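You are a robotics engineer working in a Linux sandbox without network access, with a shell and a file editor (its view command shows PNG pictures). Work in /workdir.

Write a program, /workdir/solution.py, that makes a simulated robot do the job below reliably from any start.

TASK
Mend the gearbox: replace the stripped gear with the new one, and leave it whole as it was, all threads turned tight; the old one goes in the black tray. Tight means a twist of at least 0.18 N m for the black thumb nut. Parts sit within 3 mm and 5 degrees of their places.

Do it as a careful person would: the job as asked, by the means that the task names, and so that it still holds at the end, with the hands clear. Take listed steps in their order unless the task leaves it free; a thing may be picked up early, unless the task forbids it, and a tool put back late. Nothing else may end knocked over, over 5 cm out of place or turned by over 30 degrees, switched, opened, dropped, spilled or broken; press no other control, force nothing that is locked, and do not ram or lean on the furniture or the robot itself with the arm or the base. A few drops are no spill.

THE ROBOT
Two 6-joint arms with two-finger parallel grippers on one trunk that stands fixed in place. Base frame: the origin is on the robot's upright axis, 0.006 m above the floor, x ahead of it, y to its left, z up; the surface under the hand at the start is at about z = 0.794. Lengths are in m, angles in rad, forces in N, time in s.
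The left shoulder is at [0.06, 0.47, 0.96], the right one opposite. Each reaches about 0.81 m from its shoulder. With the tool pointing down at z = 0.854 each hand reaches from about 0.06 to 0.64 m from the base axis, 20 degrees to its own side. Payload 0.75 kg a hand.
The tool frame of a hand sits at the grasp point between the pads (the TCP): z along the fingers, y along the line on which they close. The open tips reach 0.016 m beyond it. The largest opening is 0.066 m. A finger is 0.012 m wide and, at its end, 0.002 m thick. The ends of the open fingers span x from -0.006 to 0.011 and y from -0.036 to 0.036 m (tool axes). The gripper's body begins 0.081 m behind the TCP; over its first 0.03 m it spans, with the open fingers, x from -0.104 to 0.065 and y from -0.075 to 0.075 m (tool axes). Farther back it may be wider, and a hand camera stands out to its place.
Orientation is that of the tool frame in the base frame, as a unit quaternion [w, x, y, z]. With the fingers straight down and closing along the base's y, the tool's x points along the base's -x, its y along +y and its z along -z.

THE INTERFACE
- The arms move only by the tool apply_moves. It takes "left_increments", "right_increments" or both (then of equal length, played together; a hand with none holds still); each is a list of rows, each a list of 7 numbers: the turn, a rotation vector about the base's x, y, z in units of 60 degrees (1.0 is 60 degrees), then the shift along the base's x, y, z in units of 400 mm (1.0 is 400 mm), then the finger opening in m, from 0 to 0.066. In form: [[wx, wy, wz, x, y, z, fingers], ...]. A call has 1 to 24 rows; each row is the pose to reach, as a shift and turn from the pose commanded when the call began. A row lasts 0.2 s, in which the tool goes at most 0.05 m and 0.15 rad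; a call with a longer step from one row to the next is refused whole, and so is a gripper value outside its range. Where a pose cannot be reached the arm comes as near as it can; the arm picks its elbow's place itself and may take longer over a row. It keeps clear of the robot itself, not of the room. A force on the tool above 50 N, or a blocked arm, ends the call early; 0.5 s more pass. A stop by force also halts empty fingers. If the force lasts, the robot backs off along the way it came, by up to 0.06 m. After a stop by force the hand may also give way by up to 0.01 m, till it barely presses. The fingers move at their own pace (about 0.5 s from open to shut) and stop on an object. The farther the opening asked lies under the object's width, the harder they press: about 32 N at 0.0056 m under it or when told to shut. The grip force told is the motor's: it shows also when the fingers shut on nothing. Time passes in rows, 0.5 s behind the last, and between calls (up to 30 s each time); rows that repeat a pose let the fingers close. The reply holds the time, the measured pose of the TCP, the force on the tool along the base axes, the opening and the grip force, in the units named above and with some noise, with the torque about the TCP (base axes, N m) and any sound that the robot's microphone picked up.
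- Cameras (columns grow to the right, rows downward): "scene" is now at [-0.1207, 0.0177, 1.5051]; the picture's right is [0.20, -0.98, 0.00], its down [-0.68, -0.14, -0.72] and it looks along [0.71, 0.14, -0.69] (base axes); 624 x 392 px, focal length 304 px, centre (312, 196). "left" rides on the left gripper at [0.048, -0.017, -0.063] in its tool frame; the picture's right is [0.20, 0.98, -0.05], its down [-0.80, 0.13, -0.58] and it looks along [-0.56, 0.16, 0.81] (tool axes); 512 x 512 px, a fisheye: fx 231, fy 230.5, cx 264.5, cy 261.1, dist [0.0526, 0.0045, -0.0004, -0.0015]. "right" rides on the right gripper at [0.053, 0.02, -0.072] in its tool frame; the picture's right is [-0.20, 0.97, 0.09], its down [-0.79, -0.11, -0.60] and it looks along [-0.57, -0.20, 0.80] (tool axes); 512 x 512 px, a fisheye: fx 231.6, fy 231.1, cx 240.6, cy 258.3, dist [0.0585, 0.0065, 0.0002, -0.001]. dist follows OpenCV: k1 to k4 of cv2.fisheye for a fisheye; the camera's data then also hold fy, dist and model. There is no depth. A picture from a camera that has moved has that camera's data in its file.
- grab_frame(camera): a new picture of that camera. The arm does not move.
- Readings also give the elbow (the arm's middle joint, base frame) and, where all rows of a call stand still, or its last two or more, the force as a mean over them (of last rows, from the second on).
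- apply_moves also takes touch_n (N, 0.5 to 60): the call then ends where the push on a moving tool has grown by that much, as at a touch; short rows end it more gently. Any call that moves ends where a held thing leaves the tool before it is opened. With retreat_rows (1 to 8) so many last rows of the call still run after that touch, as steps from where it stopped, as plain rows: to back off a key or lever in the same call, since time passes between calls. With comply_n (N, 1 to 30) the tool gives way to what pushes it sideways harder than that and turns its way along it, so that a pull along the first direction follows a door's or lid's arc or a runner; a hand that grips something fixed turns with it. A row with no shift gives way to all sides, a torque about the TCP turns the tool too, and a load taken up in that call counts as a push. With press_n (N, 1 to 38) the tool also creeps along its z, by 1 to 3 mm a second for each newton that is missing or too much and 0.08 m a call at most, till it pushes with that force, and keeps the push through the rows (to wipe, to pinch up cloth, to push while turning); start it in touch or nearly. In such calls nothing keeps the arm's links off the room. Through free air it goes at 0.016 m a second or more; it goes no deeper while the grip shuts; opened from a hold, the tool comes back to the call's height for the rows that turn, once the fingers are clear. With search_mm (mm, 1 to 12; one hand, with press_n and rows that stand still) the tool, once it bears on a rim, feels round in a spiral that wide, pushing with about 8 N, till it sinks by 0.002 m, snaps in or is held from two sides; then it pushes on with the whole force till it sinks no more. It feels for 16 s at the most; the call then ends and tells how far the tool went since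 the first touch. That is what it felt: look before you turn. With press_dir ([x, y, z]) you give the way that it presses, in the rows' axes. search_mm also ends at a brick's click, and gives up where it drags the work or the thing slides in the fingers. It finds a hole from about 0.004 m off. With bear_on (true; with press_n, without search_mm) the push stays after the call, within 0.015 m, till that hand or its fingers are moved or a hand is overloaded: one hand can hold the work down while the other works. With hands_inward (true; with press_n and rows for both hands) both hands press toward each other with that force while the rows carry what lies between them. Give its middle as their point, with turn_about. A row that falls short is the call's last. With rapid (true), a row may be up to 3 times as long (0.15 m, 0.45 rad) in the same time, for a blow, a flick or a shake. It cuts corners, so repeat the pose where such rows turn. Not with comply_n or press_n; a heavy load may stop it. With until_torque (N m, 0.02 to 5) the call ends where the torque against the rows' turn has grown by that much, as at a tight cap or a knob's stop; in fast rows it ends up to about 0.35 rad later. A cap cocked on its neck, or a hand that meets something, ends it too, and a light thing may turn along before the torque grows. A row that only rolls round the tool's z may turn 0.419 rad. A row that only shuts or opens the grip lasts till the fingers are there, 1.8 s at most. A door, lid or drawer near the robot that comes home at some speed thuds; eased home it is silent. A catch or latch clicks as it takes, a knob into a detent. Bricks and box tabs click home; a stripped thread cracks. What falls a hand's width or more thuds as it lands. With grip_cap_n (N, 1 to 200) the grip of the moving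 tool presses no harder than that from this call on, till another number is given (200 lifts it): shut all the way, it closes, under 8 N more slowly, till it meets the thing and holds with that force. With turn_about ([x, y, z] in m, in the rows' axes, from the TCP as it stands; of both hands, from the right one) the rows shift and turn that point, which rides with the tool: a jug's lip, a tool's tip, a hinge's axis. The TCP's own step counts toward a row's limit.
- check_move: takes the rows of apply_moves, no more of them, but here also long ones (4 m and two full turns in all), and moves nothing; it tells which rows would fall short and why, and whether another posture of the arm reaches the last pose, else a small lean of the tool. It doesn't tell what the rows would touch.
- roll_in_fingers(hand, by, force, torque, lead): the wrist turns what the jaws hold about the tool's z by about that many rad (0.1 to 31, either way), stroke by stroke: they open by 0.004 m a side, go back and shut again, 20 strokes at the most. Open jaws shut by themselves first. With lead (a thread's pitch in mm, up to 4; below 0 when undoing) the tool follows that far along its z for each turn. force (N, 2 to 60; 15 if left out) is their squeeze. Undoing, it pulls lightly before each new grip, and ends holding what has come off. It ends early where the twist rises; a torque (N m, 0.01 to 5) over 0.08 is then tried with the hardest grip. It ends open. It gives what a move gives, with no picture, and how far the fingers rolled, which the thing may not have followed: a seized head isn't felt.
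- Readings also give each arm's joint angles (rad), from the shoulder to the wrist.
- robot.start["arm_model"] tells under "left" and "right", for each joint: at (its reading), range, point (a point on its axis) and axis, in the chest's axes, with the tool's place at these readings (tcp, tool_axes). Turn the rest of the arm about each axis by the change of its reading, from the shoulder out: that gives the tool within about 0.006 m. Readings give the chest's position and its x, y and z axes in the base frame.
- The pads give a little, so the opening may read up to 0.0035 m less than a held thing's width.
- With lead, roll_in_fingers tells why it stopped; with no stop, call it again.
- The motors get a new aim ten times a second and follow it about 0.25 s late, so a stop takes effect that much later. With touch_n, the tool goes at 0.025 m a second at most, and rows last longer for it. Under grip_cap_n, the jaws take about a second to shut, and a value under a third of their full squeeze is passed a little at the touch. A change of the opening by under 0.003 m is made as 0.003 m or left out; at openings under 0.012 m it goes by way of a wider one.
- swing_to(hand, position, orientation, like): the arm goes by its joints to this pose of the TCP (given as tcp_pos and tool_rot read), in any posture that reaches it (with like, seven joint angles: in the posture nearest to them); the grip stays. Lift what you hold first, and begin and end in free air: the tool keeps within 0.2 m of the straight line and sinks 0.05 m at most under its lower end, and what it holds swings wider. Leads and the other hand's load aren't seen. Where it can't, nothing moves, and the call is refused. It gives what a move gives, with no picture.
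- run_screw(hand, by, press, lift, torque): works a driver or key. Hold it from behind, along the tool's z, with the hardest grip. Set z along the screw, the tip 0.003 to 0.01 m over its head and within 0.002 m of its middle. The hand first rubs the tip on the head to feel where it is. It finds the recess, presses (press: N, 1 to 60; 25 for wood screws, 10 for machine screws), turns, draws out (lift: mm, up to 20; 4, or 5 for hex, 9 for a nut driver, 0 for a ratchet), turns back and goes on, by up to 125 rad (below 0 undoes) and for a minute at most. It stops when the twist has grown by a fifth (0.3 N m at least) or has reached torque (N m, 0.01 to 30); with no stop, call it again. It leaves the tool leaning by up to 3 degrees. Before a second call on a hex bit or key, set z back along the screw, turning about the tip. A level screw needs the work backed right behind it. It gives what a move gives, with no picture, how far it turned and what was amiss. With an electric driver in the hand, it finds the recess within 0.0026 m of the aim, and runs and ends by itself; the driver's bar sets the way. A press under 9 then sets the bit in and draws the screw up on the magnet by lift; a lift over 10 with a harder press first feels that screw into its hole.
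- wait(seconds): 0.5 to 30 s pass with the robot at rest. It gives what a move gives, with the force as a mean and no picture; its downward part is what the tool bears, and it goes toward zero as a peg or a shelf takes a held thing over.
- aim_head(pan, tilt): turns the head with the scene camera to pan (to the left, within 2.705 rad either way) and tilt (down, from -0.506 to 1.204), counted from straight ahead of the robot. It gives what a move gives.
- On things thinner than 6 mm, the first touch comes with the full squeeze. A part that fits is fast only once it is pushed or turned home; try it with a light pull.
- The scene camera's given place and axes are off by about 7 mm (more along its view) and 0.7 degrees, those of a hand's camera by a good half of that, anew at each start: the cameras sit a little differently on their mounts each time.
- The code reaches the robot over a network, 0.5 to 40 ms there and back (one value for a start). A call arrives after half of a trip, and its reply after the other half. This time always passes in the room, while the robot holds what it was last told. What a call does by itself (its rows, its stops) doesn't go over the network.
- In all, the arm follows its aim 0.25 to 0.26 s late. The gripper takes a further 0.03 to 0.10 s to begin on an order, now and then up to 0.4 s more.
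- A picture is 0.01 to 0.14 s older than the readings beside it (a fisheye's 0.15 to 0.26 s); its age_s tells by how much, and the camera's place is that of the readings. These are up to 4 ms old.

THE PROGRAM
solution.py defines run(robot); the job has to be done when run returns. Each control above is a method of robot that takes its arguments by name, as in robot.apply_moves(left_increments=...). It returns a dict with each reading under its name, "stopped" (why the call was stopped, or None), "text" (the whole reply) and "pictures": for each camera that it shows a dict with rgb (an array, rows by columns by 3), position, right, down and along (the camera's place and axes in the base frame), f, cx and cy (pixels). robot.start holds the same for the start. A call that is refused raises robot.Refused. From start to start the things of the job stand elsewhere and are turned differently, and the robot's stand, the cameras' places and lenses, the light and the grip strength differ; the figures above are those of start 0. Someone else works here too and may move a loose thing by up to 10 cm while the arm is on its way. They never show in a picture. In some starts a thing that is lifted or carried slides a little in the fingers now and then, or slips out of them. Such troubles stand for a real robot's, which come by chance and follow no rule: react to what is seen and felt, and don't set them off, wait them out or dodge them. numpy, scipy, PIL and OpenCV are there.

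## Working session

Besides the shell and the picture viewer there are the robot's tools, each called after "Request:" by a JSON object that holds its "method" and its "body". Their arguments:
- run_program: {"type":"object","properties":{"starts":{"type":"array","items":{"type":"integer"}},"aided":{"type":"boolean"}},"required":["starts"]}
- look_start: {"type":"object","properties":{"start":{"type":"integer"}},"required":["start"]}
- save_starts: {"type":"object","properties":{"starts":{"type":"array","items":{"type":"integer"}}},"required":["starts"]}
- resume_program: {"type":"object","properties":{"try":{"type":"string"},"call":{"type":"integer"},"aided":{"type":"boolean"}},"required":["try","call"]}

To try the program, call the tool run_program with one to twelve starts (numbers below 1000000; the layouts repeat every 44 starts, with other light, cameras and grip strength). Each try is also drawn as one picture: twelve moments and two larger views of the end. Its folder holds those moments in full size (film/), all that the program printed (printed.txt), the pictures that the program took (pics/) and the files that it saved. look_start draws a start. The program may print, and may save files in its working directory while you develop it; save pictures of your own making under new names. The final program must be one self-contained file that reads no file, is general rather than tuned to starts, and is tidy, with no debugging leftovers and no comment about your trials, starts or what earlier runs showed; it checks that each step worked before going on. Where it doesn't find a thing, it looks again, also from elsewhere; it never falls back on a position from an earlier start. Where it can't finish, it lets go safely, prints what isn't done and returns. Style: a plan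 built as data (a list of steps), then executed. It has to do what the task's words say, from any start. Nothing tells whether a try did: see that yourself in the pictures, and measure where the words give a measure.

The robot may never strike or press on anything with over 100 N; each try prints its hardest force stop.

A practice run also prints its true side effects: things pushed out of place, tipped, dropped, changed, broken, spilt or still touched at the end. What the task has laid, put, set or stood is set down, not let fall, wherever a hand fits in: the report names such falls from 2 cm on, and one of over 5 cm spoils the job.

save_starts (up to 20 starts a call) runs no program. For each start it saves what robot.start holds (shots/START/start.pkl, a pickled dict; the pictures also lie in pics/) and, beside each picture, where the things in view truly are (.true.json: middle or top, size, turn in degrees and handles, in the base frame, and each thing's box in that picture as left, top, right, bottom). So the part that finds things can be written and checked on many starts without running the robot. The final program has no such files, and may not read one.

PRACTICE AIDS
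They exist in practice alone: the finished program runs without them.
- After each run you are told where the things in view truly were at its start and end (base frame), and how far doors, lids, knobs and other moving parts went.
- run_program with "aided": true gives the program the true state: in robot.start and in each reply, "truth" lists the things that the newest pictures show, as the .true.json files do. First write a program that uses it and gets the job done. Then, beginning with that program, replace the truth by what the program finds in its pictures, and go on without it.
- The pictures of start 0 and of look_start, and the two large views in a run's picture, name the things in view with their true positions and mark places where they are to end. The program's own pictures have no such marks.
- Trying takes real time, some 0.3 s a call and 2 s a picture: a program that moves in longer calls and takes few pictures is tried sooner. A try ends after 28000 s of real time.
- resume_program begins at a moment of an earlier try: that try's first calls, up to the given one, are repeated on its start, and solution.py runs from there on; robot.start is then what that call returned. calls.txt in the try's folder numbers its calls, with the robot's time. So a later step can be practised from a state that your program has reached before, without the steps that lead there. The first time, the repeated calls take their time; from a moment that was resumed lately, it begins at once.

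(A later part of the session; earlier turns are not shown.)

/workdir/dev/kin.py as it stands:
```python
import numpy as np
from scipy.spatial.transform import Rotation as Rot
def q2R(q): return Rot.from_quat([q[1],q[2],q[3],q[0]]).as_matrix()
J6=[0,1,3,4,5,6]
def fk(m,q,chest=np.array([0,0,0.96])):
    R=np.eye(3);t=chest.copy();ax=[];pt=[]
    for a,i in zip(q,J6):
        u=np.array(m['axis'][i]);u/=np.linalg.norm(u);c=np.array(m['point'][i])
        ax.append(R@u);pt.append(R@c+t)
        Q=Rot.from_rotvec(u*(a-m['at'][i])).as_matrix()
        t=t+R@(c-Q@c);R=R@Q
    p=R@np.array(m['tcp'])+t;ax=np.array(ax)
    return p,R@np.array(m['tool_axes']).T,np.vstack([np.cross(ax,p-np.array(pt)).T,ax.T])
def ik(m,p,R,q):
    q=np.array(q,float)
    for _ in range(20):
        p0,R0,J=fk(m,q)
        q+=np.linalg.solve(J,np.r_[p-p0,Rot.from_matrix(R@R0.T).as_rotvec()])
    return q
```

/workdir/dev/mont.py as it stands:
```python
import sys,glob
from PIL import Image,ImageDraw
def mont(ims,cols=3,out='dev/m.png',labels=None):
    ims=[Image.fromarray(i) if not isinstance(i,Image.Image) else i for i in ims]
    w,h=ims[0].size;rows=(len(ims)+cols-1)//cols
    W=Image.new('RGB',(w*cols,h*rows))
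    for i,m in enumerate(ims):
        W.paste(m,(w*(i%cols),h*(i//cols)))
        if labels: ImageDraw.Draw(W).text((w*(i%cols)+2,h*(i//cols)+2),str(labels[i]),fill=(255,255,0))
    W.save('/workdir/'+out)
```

View /workdir/dev/m.png

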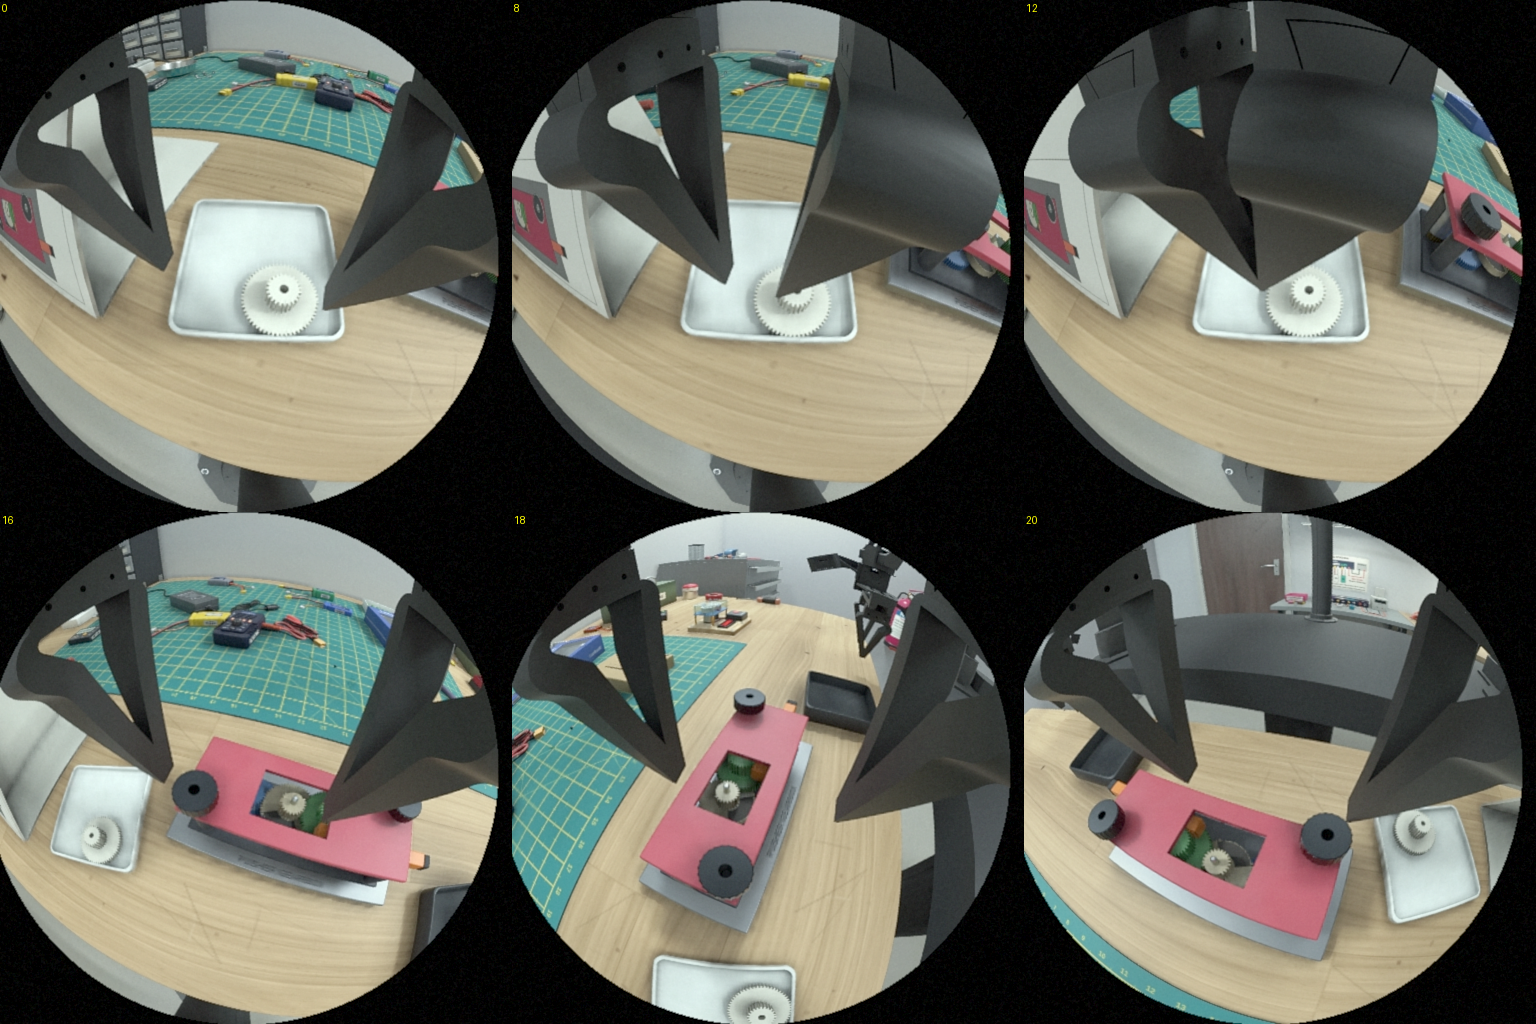

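```bash
cd /workdir && cat > /tmp/b.py <<'E'
import sys;sys.path.insert(0,'dev')
from kin import *
import pickle
np.set_printoptions(precision=3,suppress=True,linewidth=200)
for h in['left','right']:
    A=[]
    for s in list(range(46))+[88]:
        d=pickle.load(open(f'shots/{s}/start.pkl','rb'));c=d['pictures'][h]
        R=q2R(d[h+'_tool_rot']);p=np.array(d[h+'_tcp_pos'])
        im=c['rgb'].astype(float)
        A.append(np.r_[1000*R.T@(c['position']-p),R.T@c['along'],R.T@c['right'],c['f'],c['cx'],c['cy'],im[100:400,100:400].mean(),im[:20,:20].std()])
    A=np.array(A);print(h);print(A.min(0));print(A.mean(0));print(A.max(0));print(A.std(0))
log,pics,M=pickle.load(open('runs/005_start1/log.pkl','rb'))
E=[]
for h,p,R,g,r in log:
    if h!='left':continue
    q=np.array(r[h+'_joint angles'])[J6];p1,R1,_=fk(M[h],q)
    E.append(np.r_[1000*(p1-r[h+'_tcp_pos']),1000*Rot.from_matrix(R1@q2R(r[h+'_tool_rot']).T).as_rotvec()])
E=np.array(E);print(E.mean(0),E.std(0),abs(E).max(0))
A=[]
for h,r,c in pics:
    if h!='left':continue
    c=c['pictures'][h];R=q2R(r[h+'_tool_rot']);p=np.array(r[h+'_tcp_pos'])
    A.append(np.r_[1000*R.T@(c['position']-p),R.T@c['along'],R.T@c['right']])
print(np.mean(A,0),np.std(A,0))
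print([ (r['left_opening'],r['right_opening']) for h,r,c in pics[1:16:2]])
print(pics[0][2]['taken'],pics[0][2]['text'])
E
python3 /tmp/b.py;python3 -c "
import sys;sys.path.insert(0,'dev')
from mont import *
I=[2,3,5,6,7,8,10,12,13,17,24,30]
mont([Image.open(f'shots/{i}/pics/000_left.png').rotate(180).resize((384,384)) for i in I],4,labels=I)
"
```

```text
left
[ 45.541 -21.304 -73.049  -0.641   0.069   0.749   0.181   0.935  -0.091 209.3   240.6   242.8    77.345   0.412]
[ 50.961 -13.663 -69.523  -0.577   0.159   0.799   0.257   0.964  -0.006 223.706 255.174 257.579 105.327   0.887]
[ 56.43   -6.722 -62.856  -0.497   0.225   0.849   0.355   0.984   0.092 243.9   269.5   271.4   172.288   1.601]
[ 3.101  3.513  2.146  0.037  0.037  0.029  0.048  0.013  0.04   8.083  7.501  6.778 17.396  0.352]
right
[ 45.727   7.105 -71.516  -0.653  -0.228   0.746  -0.356   0.934  -0.108 202.9   240.6   241.8    85.995   0.383]
[ 51.236  14.308 -68.226  -0.587  -0.162   0.791  -0.261   0.963   0.005 224.257 255.674 254.602 116.738   0.888]
[ 59.229  20.045 -65.225  -0.494  -0.082   0.846  -0.155   0.988   0.097 246.7   271.4   271.4   146.282   1.568]
[ 3.218  3.691  2.008  0.041  0.038  0.028  0.051  0.014  0.051  8.974  7.431  6.943 14.942  0.291]
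[ 0.073  0.03  -0.009  0.368  0.262 -0.423] [0.277 0.27  0.353 1.046 1.213 1.378] [0.729 0.597 0.86  2.907 3.185 3.18 ]
[ 48.673 -17.537 -67.651  -0.545   0.19    0.816   0.281   0.959  -0.036] [0.108 0.111 0.164 0.001 0.001 0.    0.001 0.    0.001]
[(0.066, 0.066), (0.0499, 0.0499), (0.04, 0.04), (0.0301, 0.0301), (0.0201, 0.0201), (0.0121, 0.0121), (0.0, 0.0), (0.0657, 0.0657)]
 taken
```

View /workdir/dev/m.png

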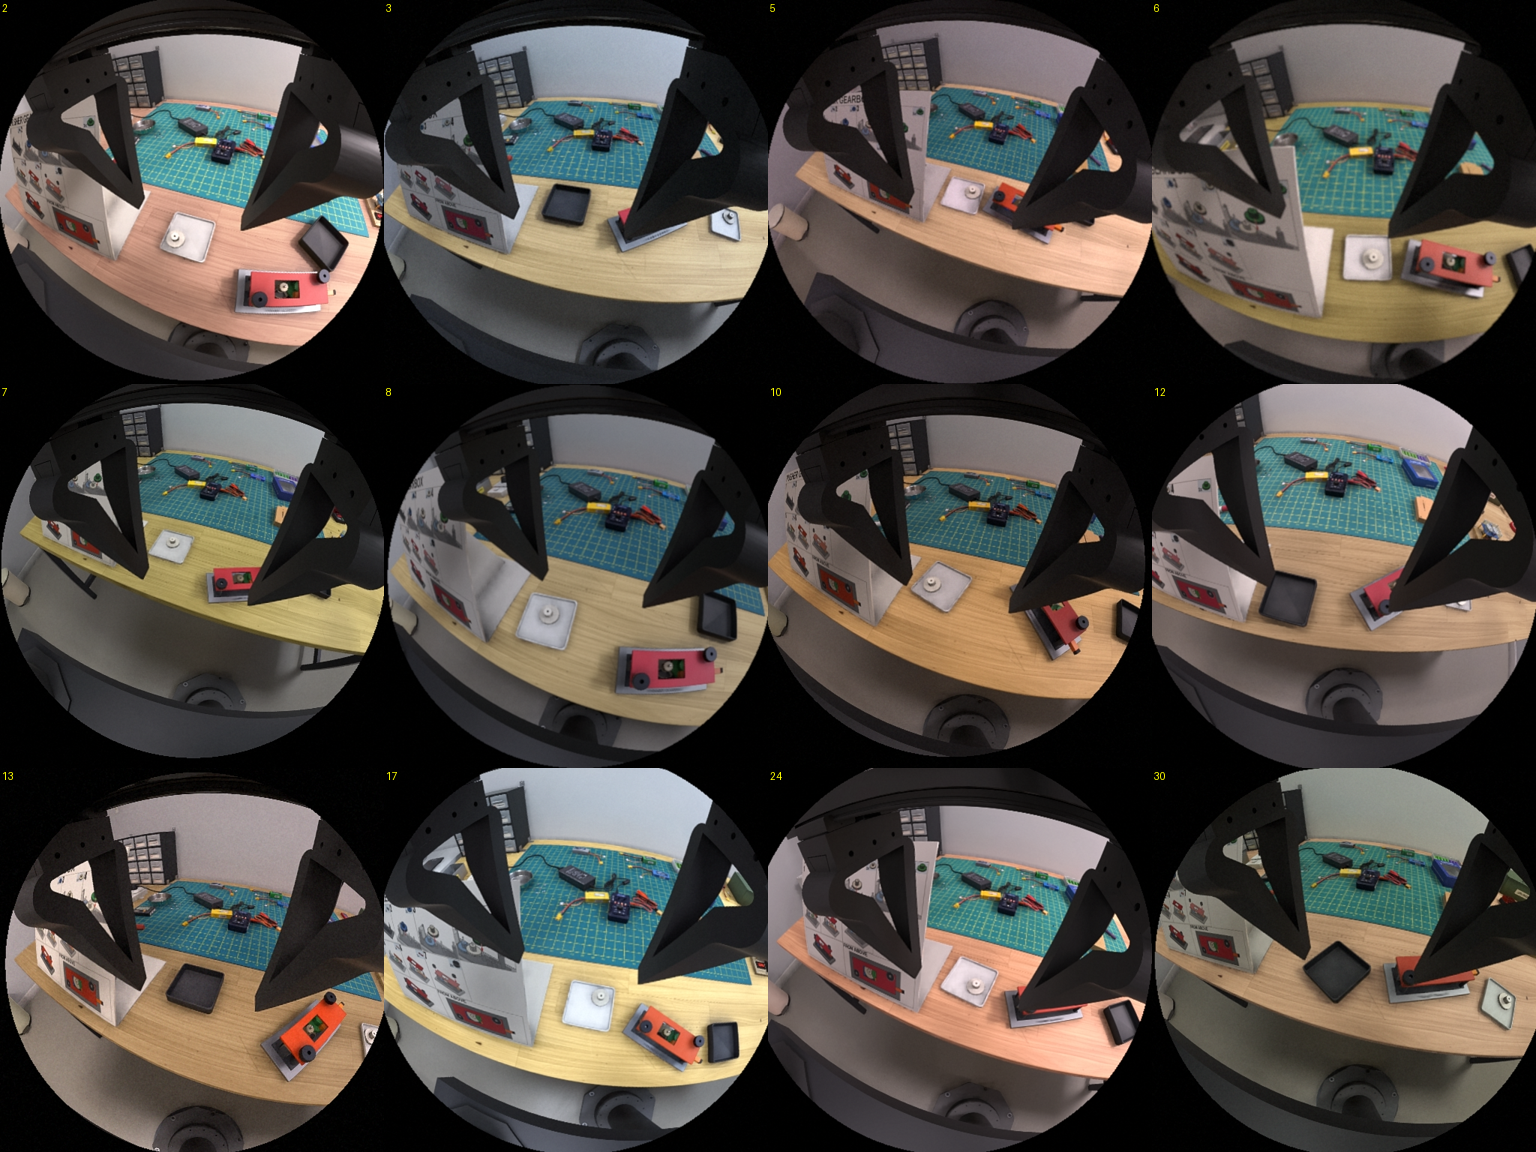

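```bash
cd /workdir && cat >> dev/mont.py <<'E'
import numpy as np,cv2
def zoom(rgb,box,k=4,gamma=0.6,grid=20,pts=None):
    x0,y0,x1,y1=box
    im=(255*(rgb[y0:y1,x0:x1]/255)**gamma).astype('uint8')
    im=cv2.resize(im,None,fx=k,fy=k,interpolation=cv2.INTER_CUBIC)
    if grid:
        for x in range((x0//grid+1)*grid,x1,grid):
            X=int((x-x0+.5)*k);cv2.line(im,(X,0),(X,6),(255,255,0));cv2.putText(im,str(x),(X-10,18),0,0.35,(255,255,0))
            for y in range((y0//grid+1)*grid,y1,grid): cv2.circle(im,(X,int((y-y0+.5)*k)),1,(0,255,255),-1)
        for y in range((y0//grid+1)*grid,y1,grid):
            Y=int((y-y0+.5)*k);cv2.line(im,(0,Y),(6,Y),(255,255,0));cv2.putText(im,str(y),(8,Y+4),0,0.35,(255,255,0))
    for P,c in pts or []:
        for p in P:
            if np.all(np.isfinite(p)): cv2.circle(im,(int((p[0]-x0+.5)*k*8-4),int((p[1]-y0+.5)*k*8-4)),7,c,-1,cv2.LINE_AA,3)
    return im
E
python3 -c "
import sys;sys.path.insert(0,'dev')
from mont import *
import pickle,numpy as np
log,pics,M=pickle.load(open('runs/005_start1/log.pkl','rb'))
g=lambda i:zoom(pics[i][2]['pictures'][pics[i][0]]['rgb'],(70,190,420,470),2.6,0.45)
mont([g(0),g(6)],2)
"
```

```text
(no output)
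```

View /workdir/dev/m.png

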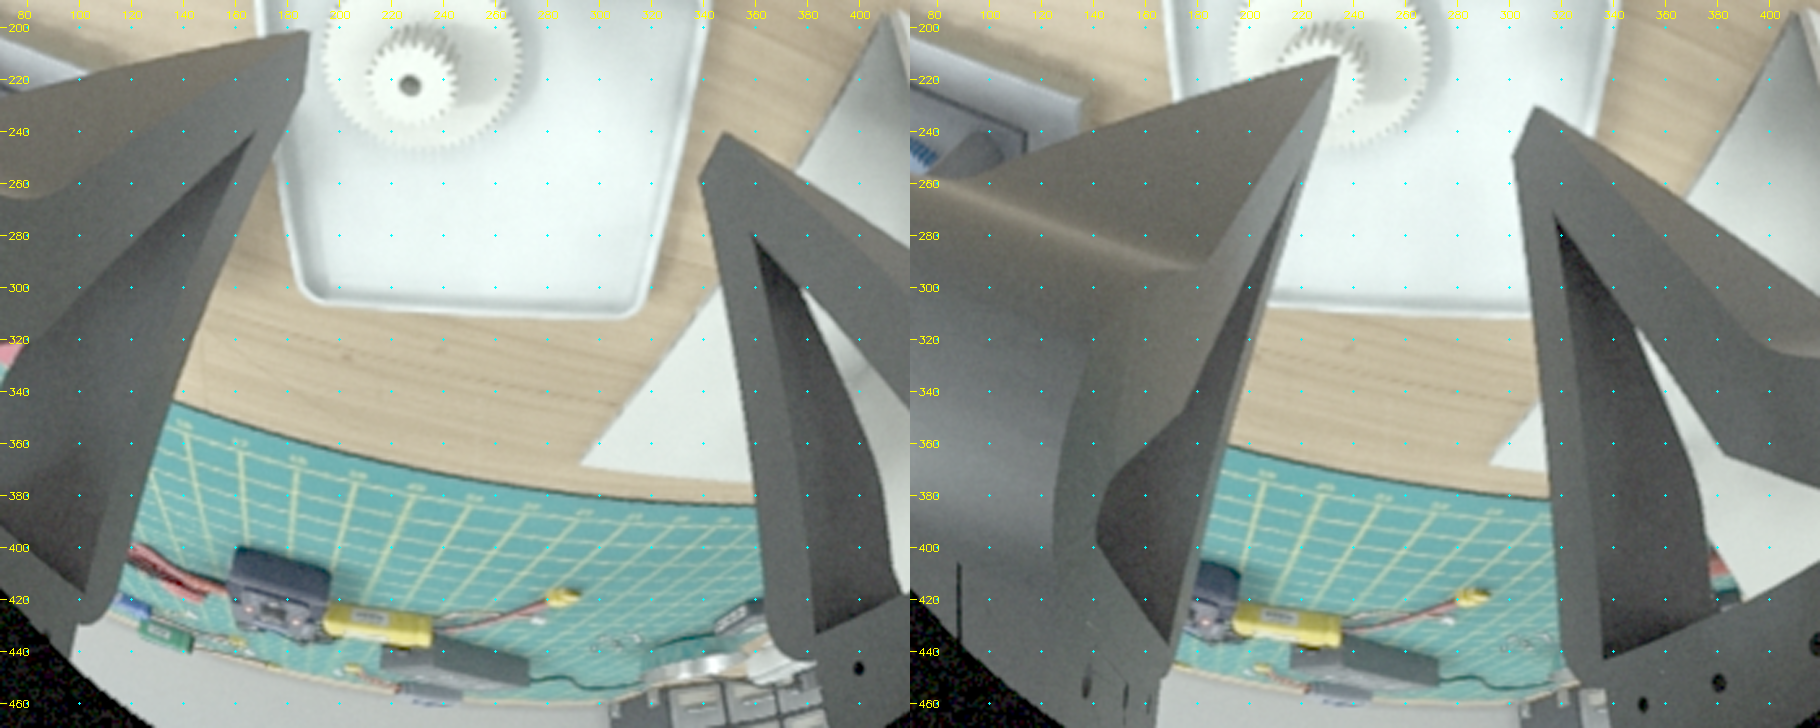

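```bash
cd /workdir && mkdir -p src && cat > src/a_geom.py <<'E'
import cv2
import numpy as np
from scipy import ndimage
from scipy.spatial.transform import Rotation

MM = 0.001
UP = np.array([0.0, 0.0, 1.0])


class Failure(Exception):
    """A step could not be done."""


# ---------------------------------------------------------------- geometry

def rot(vector):
    return cv2.Rodrigues(np.asarray(vector, float))[0]


def rotvec(matrix):
    return Rotation.from_matrix(matrix).as_rotvec()


def frame(rotation=None, origin=(0, 0, 0)):
    pose = np.eye(4)
    if rotation is not None:
        pose[:3, :3] = rotation
    pose[:3, 3] = origin
    return pose


def level(origin, yaw=0.0):
    """An upright frame."""
    return frame(rot(UP * yaw), origin)


def inv(pose):
    return frame(pose[:3, :3].T, -pose[:3, :3].T @ pose[:3, 3])


def apply(pose, points):
    return np.asarray(points, float) @ pose[:3, :3].T + pose[:3, 3]


def shifted(pose, shift):
    return frame(pose[:3, :3], pose[:3, 3] + shift)


def nudge(six):
    """The motion given by a shift and a rotation vector."""
    return frame(rot(six[3:6]), six[:3])


def gap(goal, pose):
    """Shift and turn, in outer axes, that take pose to goal."""
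    return np.r_[goal[:3, 3] - pose[:3, 3], rotvec(goal[:3, :3] @ pose[:3, :3].T)]


def moved(pose, six):
    return frame(rot(six[3:]) @ pose[:3, :3], pose[:3, 3] + six[:3])


def yaw_of(pose):
    return np.arctan2(pose[1, 0], pose[0, 0])


def tilt_of(pose):
    return np.arccos(np.clip(abs(pose[2, 2]), 0, 1))


def wrap(angle):
    return (angle + np.pi) % (2 * np.pi) - np.pi


def norm(vectors):
    return np.linalg.norm(vectors, axis=-1)


def unit(vectors):
    return vectors / np.maximum(norm(vectors), 1e-12)[..., None]


E
cat > src/b_view.py <<'E'
# ---------------------------------------------------------------- pictures

class View:
    """A picture with its lens model and the camera's pose as the robot reads it."""

    def __init__(self, picture):
        self.rgb = cv2.GaussianBlur(picture["rgb"].astype(np.float32), (0, 0), 0.6)
        axes = np.column_stack([picture["right"], picture["down"], picture["along"]])
        self.pose = frame(Rotation.from_matrix(axes).as_matrix(), picture["position"])
        self.focal = np.array([picture["f"], picture.get("fy", picture["f"])])
        self.centre = np.array([picture["cx"], picture["cy"]]) - 0.5
        self.fisheye = picture.get("model") == "fisheye"
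        self.dist = np.r_[np.asarray(picture["dist"])[::-1], 1.0] if self.fisheye else None

    def project(self, points):
        """Pixels of points given in the camera's axes."""
        if not self.fisheye:
            return points[..., :2] / np.maximum(points[..., 2:], 1e-6) * self.focal + self.centre
        side = np.maximum(np.hypot(points[..., 0], points[..., 1]), 1e-12)
        angle = np.minimum(np.arctan2(side, points[..., 2]), 1.6)
        bent = angle * np.polyval(self.dist, angle ** 2)
        return points[..., :2] * (bent / side)[..., None] * self.focal + self.centre

    def rays(self, pixels):
        """Unit rays, in the camera's axes, through pixels."""
        flat = (np.asarray(pixels, float) - self.centre) / self.focal
        bent = np.maximum(norm(flat), 1e-12)
        angle = np.arctan(bent)
        for _ in range(8 if self.fisheye else 0):
            angle = bent / np.polyval(self.dist, np.minimum(angle, 1.4) ** 2)
        return np.concatenate([flat * (np.sin(angle) / bent)[..., None], np.cos(angle)[..., None]], -1)

    def shows(self, pixels, margin=6):
        size = np.array(self.rgb.shape[1::-1])
        inside = np.all((pixels > margin) & (pixels < size - 1 - margin), -1)
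        return inside & (norm(pixels - self.centre) < 245 - margin) if self.fisheye else inside

    def sample(self, pixels, image=None):
        """Colours at a two-dimensional array of pixels."""
        image = self.rgb if image is None else image
        return cv2.remap(image, pixels.astype(np.float32), None, cv2.INTER_LINEAR,
                         borderMode=cv2.BORDER_REPLICATE)


E
cat > dev/lib.py <<'E'
import sys,glob,pickle,json
sys.path.insert(0,'/workdir/dev')
for _f in sorted(glob.glob('/workdir/src/[a-y]_*.py')): exec(compile(open(_f).read(),_f,'exec'))
from mont import mont,zoom
np.set_printoptions(precision=2,suppress=True,linewidth=200)
def toolpose(r,h):
    q=r[h+'_tool_rot'];return frame(Rotation.from_quat([*q[1:],q[0]]).as_matrix(),r[h+'_tcp_pos'])
def start(s): return pickle.load(open(f'/workdir/shots/{s}/start.pkl','rb'))
def truth(s):
    T={}
    for c in ['scene','left','right']:
        for t in json.load(open(f'/workdir/shots/{s}/pics/000_{c}.true.json'))['things']:
            if 'centre' in t: T[t['name']]=t
    return T
E
cat > /tmp/b.py <<'E'
import sys;sys.path.insert(0,'/workdir/dev')
from lib import *
log,pics,M=pickle.load(open('runs/005_start1/log.pkl','rb'))
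def ray(i,px):
    h,r,c=pics[i];v=View(c['pictures'][h]);m=inv(toolpose(r,h))@v.pose
    return m[:3,3],m[:3,:3]@v.rays(px),r[h+'_opening']
def tri(a,b,s):
    A=np.zeros((3,3));B=np.zeros(3)
    for i,px in((0,a),(6,b)):
        o,d,g=ray(i,px);o=o-[0,s*g/2,0];P=np.eye(3)-np.outer(d,d);A+=P;B+=P@o
    return np.linalg.solve(A,B)*1000
print(tri((347,240),(310,230),1),tri((338,258),(301,250),1),tri((383,433),(336,443),1),tri((359,280),(317,270),1),tri((400,446),(352,460),1))
print(tri((188,201),(235,211),-1),tri((187,224),(231,233),-1),tri((103,418),(169,437),-1),tri((167,240),(220,253),-1))
E
python3 /tmp/b.py
```

```text
[10.31 -0.55 13.89] [ 1.39 -1.55 11.7 ] [-14.02   5.83 -60.19] [ 6.11 -0.5  -7.67] [ -8.75   6.63 -66.79]
[12.71 -2.02  9.05] [ 2.43 -1.57 10.19] [-15.09  -8.84 -60.24] [ 5.48 -3.78 -8.04]
```

```bash
cd /workdir && cat > dev/fingerfit.py <<'E'
import sys;sys.path.insert(0,'/workdir/dev')
from lib import *
from scipy.optimize import least_squares
from scipy.sparse import lil_matrix
log,pics,M=pickle.load(open('runs/005_start1/log.pkl','rb'))
obs=[];cams={}
for s in list(range(46))+[88]:
    d=start(s)
    for h in['left','right']:
        v=View(d['pictures'][h]);cams[s,h]=(len(cams),inv(toolpose(d,h))@v.pose)
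        v.g=v.rgb.mean(2);v.rgb=v.rgb[:,:,:1]*0
        obs.append(((s,h),v,0.066))
for h,r,c in pics[:10]:
    v=View(c['pictures'][h]);v.g=v.rgb.mean(2);obs.append(((1,h),v,r[h+'_opening']))
V0=np.array([[27,18,-30],[11,2,15],[11,0,15],[-1,0,15],[-14,0,-60]],float)*MM
def pts(V,g):
    P=[];T=[];S=[];K=[]
    for s in(1,-1):
        W=(V+[0,g/2,0])*[1,s,1]
        for k,(a,b,t) in enumerate(((0,1,np.linspace(0.1,.95,16)),(2,3,np.linspace(.2,.8,6)),(3,4,np.linspace(.05,.9,20)))):
            P.append(W[a]+t[:,None]*(W[b]-W[a]));T.append(np.tile(unit(W[b]-W[a]),(len(t),1)));S+= [s]*len(t);K+=[k]*len(t)
    return np.vstack(P),np.vstack(T),np.array(S),np.array(K)
n=len(cams);x=np.zeros(15+6*n)
def pose(x,k): i,m=cams[k];return inv(moved(m,x[15+6*i:21+6*i]))
for reach in[22,12,6,3,3]:
    data=[]
    for k,v,g in obs:
        P,T,S,K=pts(V0+x[:15].reshape(5,3),g);C=pose(x,k)
        p=v.project(apply(C,P));t=unit(v.project(apply(C,P+T*1e-4))-p);nr=np.c_[-t[:,1],t[:,0]]*S[:,None]
        st=np.arange(-reach-1,reach+1.01,.25)
        pr=v.sample(p[:,None]+st[None,:,None]*nr[:,None],v.g)
        gr=pr[:,8:]-pr[:,:-8]
        sc=gr*(pr[:,:-8]<110) if reach>5 else gr
        j=sc.argmax(1);w=np.exp(-.5*((np.arange(gr.shape[1])-j[:,None])/4)**2)*np.maximum(gr,0)**3
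        off=(w*st[4:-4]).sum(1)/(w.sum(1)+1e-9);ok=sc.max(1)>10
        eye=inv(C)[:3,3];ok&=~((S*eye[1]>g/2-0.006)&(K>0))
        data.append((p+off[:,None]*nr,nr,ok))
    def res(x):
        o=[]
        for (k,v,g),(q,nr,ok) in zip(obs,data):
            P=pts(V0+x[:15].reshape(5,3),g)[0]
            o.append(((v.project(apply(pose(x,k),P))-q)*nr).sum(1)*ok/0.5)
        o=np.concatenate(o);o=np.sign(o)*np.sqrt(np.log1p(o*o))
        return np.r_[o,x[:15]/0.01,(x[15:].reshape(-1,6)/[.002,.002,.002,.005,.005,.005]).ravel()]
    m=84;Sp=lil_matrix((len(obs)*m+len(x),len(x)))
    for j,(k,v,g) in enumerate(obs):
        Sp[j*m:j*m+m,:15]=1;i=cams[k][0];Sp[j*m:j*m+m,15+6*i:21+6*i]=1
    for j in range(len(x)):Sp[len(obs)*m+j,j]=1
    r=least_squares(res,x,jac_sparsity=Sp,x_scale=1e-3,max_nfev=15,tr_options=dict(atol=1e-10,btol=1e-10,maxiter=3000));x=r.x
    e=r.fun[:len(obs)*m].reshape(-1,m)*.5
    print(reach,np.median(abs(e[e!=0])),((V0+x[:15].reshape(5,3))*1000).round(2).tolist())
print(np.array([np.median(c[c!=0]) for c in e.T]))
X=x[15:].reshape(-1,6)*1000;print(X.mean(0),X.std(0),abs(X).max(0),X[2],X[3])
pickle.dump({k:moved(m,x[15+6*i:21+6*i]) for k,(i,m) in cams.items()},open('dev/mounts.pkl','wb'))
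E
time python3 dev/fingerfit.py
```

```text
22 0.22486771194753774 [[20.04, 27.49, -34.9], [9.75, 2.77, 13.36], [31.59, 0.55, 17.02], [-0.88, -0.18, 16.13], [-25.13, 6.58, -51.24]]
12 0.1149821612063295 [[19.69, 25.19, -37.72], [9.01, 2.8, 14.48], [15.37, -0.15, 16.94], [-0.92, -0.12, 15.7], [-26.41, 6.93, -55.06]]
6 0.10593991442209391 [[17.98, 21.74, -29.45], [9.26, 3.36, 13.21], [16.06, 0.2, 16.56], [-0.89, -0.12, 15.93], [-27.88, 7.34, -59.08]]
3 0.10142862371821218 [[18.81, 23.52, -33.62], [9.58, 4.03, 11.67], [15.46, 0.18, 16.28], [-0.87, -0.13, 15.96], [-27.32, 7.18, -57.67]]
3 0.09795853304322316 [[17.9, 21.64, -29.21], [8.73, 2.13, 16.0], [13.99, 0.15, 16.36], [-0.86, -0.13, 15.92], [-27.96, 7.35, -59.3]]
[-0.   -0.02 -0.02  0.    0.01  0.01  0.02 -0.01  0.02 -0.01 -0.    0.01 -0.01 -0.    0.02  0.01  0.57  0.55  0.04  0.01  0.03  0.03  0.02 -0.02 -0.   -0.01 -0.01 -0.02  0.01 -0.03 -0.   -0.05 -0.01
  0.01 -0.08 -0.03 -0.   -0.    0.02  0.01  0.02  0.08 -0.01  0.01  0.03  0.    0.    0.02  0.02  0.01  0.01  0.01  0.01 -0.   -0.   -0.02 -0.   -0.    0.5  -0.08 -0.04 -0.05 -0.02 -0.03  0.03  0.06
  0.06 -0.01  0.04  0.    0.01  0.01 -0.01  0.01  0.05  0.    0.    0.   -0.02 -0.01 -0.04 -0.01  0.02  0.04]
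[ 0.01  0.2  -0.    0.04  0.02 -0.6 ] [3.3  2.26 4.14 3.85 3.76 3.57] [ 9.25  6.62 12.63 10.76 10.13  9.18] [-3.03  1.79  4.96 -3.29  2.63  3.93] [-4.18  2.35 -2.03  0.97 -1.78  1.89]
real	0m34.844s
user	0m34.608s
sys	0m0.376s
```

```bash
cd /workdir && cat > src/c_fit.py <<'E'
def strength(paint, rgb):
    """How strongly colours show a paint; it drops by about 1 across the outline of such a part."""
    r, g, b = np.moveaxis(np.log(rgb + 12.0), -1, 0)
    if paint == "red":
        return 1.6 * (r - g)
    if paint == "orange":
        return 0.9 * (r - g) + 0.6 * (r - b)
    if paint == "green":
        return 2.5 * (g - np.maximum(r, b))
    if paint == "blue":
        return 1.5 * (b - r)
    light = (r + g + b) / 3
    return -light if paint == "dark" else light


class Solid:
    """A convex piece of a model. With a paint its outline is matched; without, it only hides."""

    def __init__(self, corners, paint=None, hides=True):
        corners = np.asarray(corners, float) * MM
        hull = ConvexHull(corners)
        self.paint, self.hides, self.middle = paint, hides, corners.mean(0)
        self.radius = norm(corners - self.middle).max()
        self.planes = np.unique(hull.equations.round(8) + 0.0, axis=0)
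        pairs = [(i, j, np.delete(hull.simplices[i], k))
                 for i, row in enumerate(hull.neighbors) for k, j in enumerate(row)
                 if i < j and hull.equations[i, :3] @ hull.equations[j, :3] < 0.9999]
        self.faces = hull.equations[[(i, j) for i, j, _ in pairs]]
        self.ends = corners[[ends for _, _, ends in pairs]]

    def outline(self, eye):
        """Points and directions along the outline as seen from eye."""
        facing = self.faces @ np.r_[eye, 1.0] > 0
        ends = self.ends[facing[:, 0] != facing[:, 1]]
        spans = ends[:, 1] - ends[:, 0]
        counts = np.maximum(np.round(norm(spans) / (0.017 * norm(eye - self.middle))), 1).astype(int)
        edge = np.repeat(np.arange(len(ends)), counts)
        part = (np.arange(len(edge)) - (np.cumsum(counts) - counts)[edge] + 0.5) / counts[edge]
        return ends[edge, 0] + part[:, None] * spans[edge], unit(spans)[edge]

    def blocks(self, eye, points, beyond=1.0):
        """Which sight lines from eye to the points, stretched by the factor beyond, meet this solid."""
        rays = points - eye
        near = norm(np.cross(unit(rays), self.middle - eye)) < self.radius
        slope = rays[near] @ self.planes[:, :3].T
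        cut = -(self.planes @ np.r_[eye, 1.0]) / np.where(abs(slope) < 1e-12, 1e-12, slope)
        enter = np.where(slope < 0, cut, 0).max(1, initial=0)
        leave = np.where(slope >= 0, cut, beyond).min(1, initial=beyond)
        near[near] = leave - enter > 1e-3
        return near


def box(x0, x1, y0, y1, z0, z1, paint=None):
    return Solid([(x, y, z) for x in (x0, x1) for y in (y0, y1) for z in (z0, z1)], paint)


def disc(x, y, radius, z0, z1, paint=None, hides=True):
    count = int(np.clip(3 * radius, 12, 44))
    radius *= 2 / (1 + np.cos(np.pi / count))
    return Solid([(x + radius * np.cos(a), y + radius * np.sin(a), z)
                  for a in np.arange(count) * 2 * np.pi / count for z in (z0, z1)], paint, hides)


def scaled(pose, size):
    return pose @ np.diag([size, size, size, 1.0])


def hidden(things, points, paint=None):
    """Which points (camera axes) lie behind the things, or with a paint: in line with that paint."""
    mask = np.zeros(len(points), bool)
    for solids, pose in things:
        back = np.linalg.inv(pose)
        local = apply(back, points)
        for solid in solids:
            if solid.hides and paint in (None, solid.paint):
                mask |= solid.blocks(back[:3, 3], local, 1.0 if paint is None else 3.0)
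    return mask


def match_outline(view, things, index, reach):
    """Pairs the visible outline points of one thing with the picture's edges within reach pixels.

    Returns the model points, the edge pixels, the outward normals and the weights (0: no edge).
    """
    solids, pose = things[index]
    eye = np.linalg.inv(pose)[:3, 3]
    found = [(np.zeros((0, 3)), np.zeros((0, 2)), np.zeros((0, 2)), np.zeros(0))]
    for paint, body in sorted({(s.paint, s.hides) for s in solids if s.paint}):
        lines = [(*s.outline(eye), s.middle) for s in solids if (s.paint, s.hides) == (paint, body)]
        points = np.vstack([line[0] for line in lines])
        seen = apply(pose, points)
        along = np.vstack([line[1] for line in lines]) @ pose[:3, :3].T
        outward = np.vstack([line[0] - line[2] for line in lines]) @ pose[:3, :3].T
        across = unit(np.cross(along, seen))
        across *= (np.sign((across * outward).sum(1)) * norm(seen) / view.focal[0])[:, None]
        keep = view.shows(view.project(seen)) & ~hidden(things, 0.995 * seen + 0.3 * across)
        if body:
            others = things[:index] + things[index + 1:]
            keep &= ~hidden(things, seen + 2.5 * across, paint)
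            keep &= ~hidden(others, 0.97 * seen + 2.5 * across) & ~hidden(others, 0.97 * seen - 2.5 * across)
        if not keep.any():
            continue
        points, seen, along, across = points[keep], seen[keep], along[keep], across[keep]
        pixels = view.project(seen)
        tangent = unit(view.project(seen + 1e-4 * along) - pixels)
        normal = tangent[:, ::-1] * [1, -1]
        normal *= np.sign((normal * (view.project(seen + across) - pixels)).sum(1))[:, None]
        offset, weight = find_edges(view, pixels, normal, tangent, paint, reach)
        found.append((points, pixels + offset[:, None] * normal, normal, weight))
    return [np.concatenate(column) for column in zip(*found)]


def find_edges(view, pixels, normal, tangent, paint, reach):
    """Where the paint ends along each normal, in pixels, and how clear that edge is."""
    steps = np.arange(-reach - 4.0, reach + 4.01, 0.5)
    line = pixels[:, None] + steps[None, :, None] * normal[:, None]
    colours = np.mean([view.sample(line + side * tangent[:, None]) for side in (-1, 0, 1)], 0)
    value = strength(paint, colours)
    drop = np.roll(value, 3, 1) - np.roll(value, -3, 1)
    change = np.roll(colours, 1, 1) - np.roll(colours, -1, 1)
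    if paint == "any":
        logs = np.log(colours + 12.0)
        step = np.roll(logs, 3, 1) - np.roll(logs, -3, 1)
        drop = abs(drop) + 2 * norm(step - step.mean(2, keepdims=True))
    score = np.minimum(drop, 0.5 + 0.3 * drop) * (1 - 0.5 * (steps / (reach + 0.5)) ** 2)
    best = np.where(abs(steps) <= reach, score, -9).argmax(1)
    rows = np.arange(len(pixels))
    slope = (change * unit(colours[rows, best - 4] - colours[rows, best + 4])[:, None]).sum(2)
    offset = steps[best]
    for _ in range(3):
        mass = np.maximum(slope[:, 1:-1], 0) ** 2 * np.exp(-0.5 * ((steps[1:-1] - offset[:, None]) / 1.2) ** 2)
        offset = (mass @ steps[1:-1] + 1e-9 * offset) / (mass.sum(1) + 1e-9)
    return offset, np.clip((drop[rows, best] - 0.08) / 0.25, 0, 1)


class Fit:
    """Finds the numbers x for which the models of scene(x) lie on the edges in their pictures.

    scene(x) gives (view, things, count) for each picture: things are (solids, pose in the camera's
    axes), and the first count of them are matched. spread is how far x is expected to be from zero.
    """

    def __init__(self, scene, spread, reaches=(10, 6, 3, 2), start=None):
        spread = np.asarray(spread, float)
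        self.scene, self.x = scene, np.zeros(len(spread)) if start is None else np.array(start, float)
        for reach in reaches:
            self.matches = [[match_outline(view, things, i, reach) for i in range(count)]
                            for view, things, count in scene(self.x)]
            weight = np.concatenate([match[3] for row in self.matches for match in row])
            misses = self.misses(self.x)
            slopes = np.column_stack([(self.misses(self.x + 1e-3 * step) - misses) / 1e-3
                                      for step in np.diag(spread)])
            step = np.zeros(len(spread))
            for soft in (reach, 0.5 * reach, 0.3 * reach, 0.25 * reach, 0.25 * reach):
                trust = weight / (1 + ((misses + slopes @ step) / soft) ** 2) / EDGE_NOISE ** 2
                normal = slopes.T @ (slopes * trust[:, None]) + np.eye(len(spread))
                step = -np.linalg.solve(normal, slopes.T @ (trust * misses) + self.x / spread)
            self.x = self.x + step * spread
        self.doubt = np.sqrt(np.diag(np.linalg.inv(normal))) * spread
        good = (abs(self.misses(self.x)) < 1.2) & (weight > 0.2)
        sizes = np.cumsum([len(match[3]) for row in self.matches for match in row])
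        self.good = np.split(good, sizes[:-1])
        self.support, self.share = good.sum(), good.sum() / max(len(good), 1)

    def misses(self, x):
        return np.concatenate([((view.project(apply(pose, points)) - edges) * normals).sum(1)
                               for (view, things, _), row in zip(self.scene(x), self.matches)
                               for (_, pose), (points, edges, normals, _) in zip(things, row)])


E
sed -i 's/^from scipy.spatial.transform import Rotation/from scipy.spatial import ConvexHull\nfrom scipy.spatial.transform import Rotation/; s/^UP = .*/&\nEDGE_NOISE = 0.7  # pixels/' src/a_geom.py
cat >> dev/lib.py <<'E'
def draw(fit,k=0,box=None,z=2,gamma=0.7,grid=0):
    view,things,_=fit.scene(fit.x)[k];pts=[];allp=[]
    for (s,pose),(P,E,N,W) in zip(things,fit.matches[k]):
        p=view.project(apply(pose,P));m=abs(((p-E)*N).sum(1));ok=(m<1.2)&(W>.2)
        pts+=[(p[ok],(0,255,0)),(p[~ok],(255,0,255))];allp.append(p)
    if box is None: box=(0,0,512,512)
    if isinstance(box,int):
        a=np.vstack(allp);c=np.clip(((a.min(0)+a.max(0))/2 if len(a) else np.array([256,256])).astype(int),box//2,512-box//2);box=(c[0]-box//2,c[1]-box//2,c[0]+box//2,c[1]+box//2)
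    return zoom(view.rgb,box,z,gamma,grid,pts)
E
cat > src/d_models.py <<'E'
# ---------------------------------------------------------------- models (mm)

def finger(side, paint):
    """One finger, in tool axes, with its pad at y = 0."""
    blade = [(11, 0, 16), (-0.9, 0, 16), (8.8, 2.15, 16), (-0.9, 2, 16),
             (17.9, 21.6, -29.2), (21, 1.5, -29.2), (-17.2, 4.4, -29.2), (-15, 20, -29.2)]
    knuckle = [(x, y, z) for x, z in ((-17, -29), (20, -29), (34, -37), (40, -50), (30, -66), (-30, -66))
               for y in (4.5, 26)]
    flip = np.array([1, side, 1])
    return [Solid(blade * flip, paint), Solid(knuckle * flip)]


FINGERS = {side: finger(side, "dark") for side in (1, -1)}


def fingers(mount, opening):
    """Both fingers as things in the axes of the hand's camera."""
    return [(FINGERS[side], inv(mount) @ frame(None, (0, side * opening / 2, 0))) for side in (1, -1)]


E
cat > /tmp/b.py <<'E'
import sys;sys.path.insert(0,'/workdir/dev')
from lib import *
import time
log,pics,M=pickle.load(open('runs/005_start1/log.pkl','rb'))
mount=pickle.load(open('dev/mounts.pkl','rb'))[1,'left']
def cover(a=-32,b=10,c=-15,d=15,L=76,W=29,t=5):
    return [box(-L,a,-W,W,52-t,52,'red'),box(b,L,-W,W,52-t,52,'red'),box(a,b,-W,c,52-t,52,'red'),box(a,b,d,W,52-t,52,'red')]
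G=level((.405,.046,.797),-np.pi/2);k=1.04
NUT=[disc(0,0,12.5,4,14,'dark'),disc(0,0,3,13.99,14,'dark',False)];C=cover()
ims=[]
for h,r,c in pics[16:]:
    v=View(c['pictures'][h]);T=toolpose(r,h)
    def scene(x):
        B=scaled(inv(moved(T,x)@mount)@G,k)
        return [(v,[(C,B),(NUT,B@level((-.064,-.019,.053))),(NUT,B@level((.060,.019,.053)))]+fingers(mount,.066),3)]
    t=time.time();f=Fit(scene,[.01]*3+[.08]*3,(25,16,10,6,3,2))
    print(T[:3,3]*1000,np.array(r[h+'_joint angles'])[[0,1,3,4,5,6]],f.x[:3]*1000,np.degrees(f.x[3:]),f.support,round(f.share,2),f.doubt*1000,round(time.time()-t,2))
    ims.append(draw(f,0,300,2))
mont([ims[i] for i in (0,2,4)],3)
E
python3 /tmp/b.py
```

```text
[386.7  83.5 911.2] [0.87 0.57 1.23 0.   1.33 0.87] [-2.66 -0.44  3.82] [-3.28  3.41  4.83] 196 0.79 [0.22 0.33 0.27 3.27 3.84 1.71] 0.05
[388.   81.9 910.3] [0.86 0.59 1.21 0.01 1.35 0.06] [-2.55 -0.1   3.47] [-3.71  3.42  4.81] 213 0.78 [0.25 0.19 0.29 2.53 4.32 1.49] 0.06
[388.   82.3 910.6] [ 0.86  0.6   1.19  0.02  1.37 -0.7 ] [-2.33  0.09  3.81] [-3.83  3.8   4.69] 257 0.82 [0.22 0.12 0.24 1.82 3.6  0.98] 0.06
[389.1  82.3 910.2] [ 0.86  0.61  1.16  0.01  1.4  -1.53] [-1.99  0.37  3.26] [-3.85  4.13  4.44] 178 0.72 [0.44 0.13 0.19 2.42 6.59 1.26] 0.05
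[389.5  83.1 910.1] [ 0.87  0.61  1.16 -0.    1.4  -2.27] [-2.26  0.62  2.82] [-3.82  4.23  4.47] 268 0.83 [0.25 0.14 0.16 1.99 3.7  0.91] 0.06
[388.   81.2 904.9] [ 0.86  0.61  1.18  0.02  1.38 -0.72] [-2.14  0.23  3.73] [-3.78  3.79  4.63] 259 0.81 [0.19 0.11 0.22 1.72 3.48 0.94] 0.06
[388.7  82.9 897.4] [0.87 0.61 1.21 0.   1.34 0.86] [-2.5  -0.49  3.52] [-3.39  3.28  4.84] 182 0.77 [0.15 0.27 0.24 3.26 3.5  1.62] 0.05
[387.9  84.4 897.7] [ 0.87  0.61  1.2  -0.01  1.35  1.67] [-2.3   0.24  3.14] [-3.54  3.09  4.89] 222 0.79 [0.2  0.26 0.2  3.02 3.94 1.25] 0.06
[389.2  82.8 904.1] [ 0.87  0.61  1.18 -0.02  1.37  2.44] [-2.12 -0.36  3.05] [-3.13  3.82  4.58] 196 0.74 [0.36 0.3  0.17 3.41 6.1  1.2 ] 0.05
[387.9  81.6 939.5] [ 0.86  0.61  1.07  0.02  1.51 -0.7 ] [-2.38 -0.27  3.99] [-3.79  4.03  4.11] 244 0.86 [0.41 0.24 0.35 2.72 4.64 1.14] 0.05
[360.6 139.9 990.6] [ 0.83  0.34  1.34  0.02  1.5  -0.74] [-3.24 -1.04  5.7 ] [-3.85  3.95  4.11] 199 0.86 [0.96 0.44 1.02 4.   7.   1.89] 0.05
[398.7 141.7 914.5] [ 0.76  0.46  1.41  0.01  1.28 -0.81] [-1.75  0.06  3.06] [-4.39  3.36  4.97] 237 0.85 [0.31 0.17 0.35 1.93 4.61 1.09] 0.06
[409.4  42.5 910.1] [ 0.88  0.79  0.84  0.02  1.52 -0.69] [-1.76  0.65  3.48] [-3.95  4.    3.83] 262 0.79 [0.26 0.19 0.11 2.26 3.95 0.75] 0.06
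[368.   33.2 891.8] [ 0.95  0.75  0.98  0.02  1.46 -0.62] [-2.97  0.12  3.22] [-3.45  3.81  4.34] 250 0.77 [0.13 0.19 0.19 2.01 2.91 1.23] 0.06
[387.2  80.4 894.2] [ 0.87  0.64  1.17  0.02  1.38 -0.7 ] [-2.62 -0.21  3.43] [-3.77  3.55  4.92] 253 0.76 [0.14 0.08 0.2  1.56 3.15 0.88] 0.06
```

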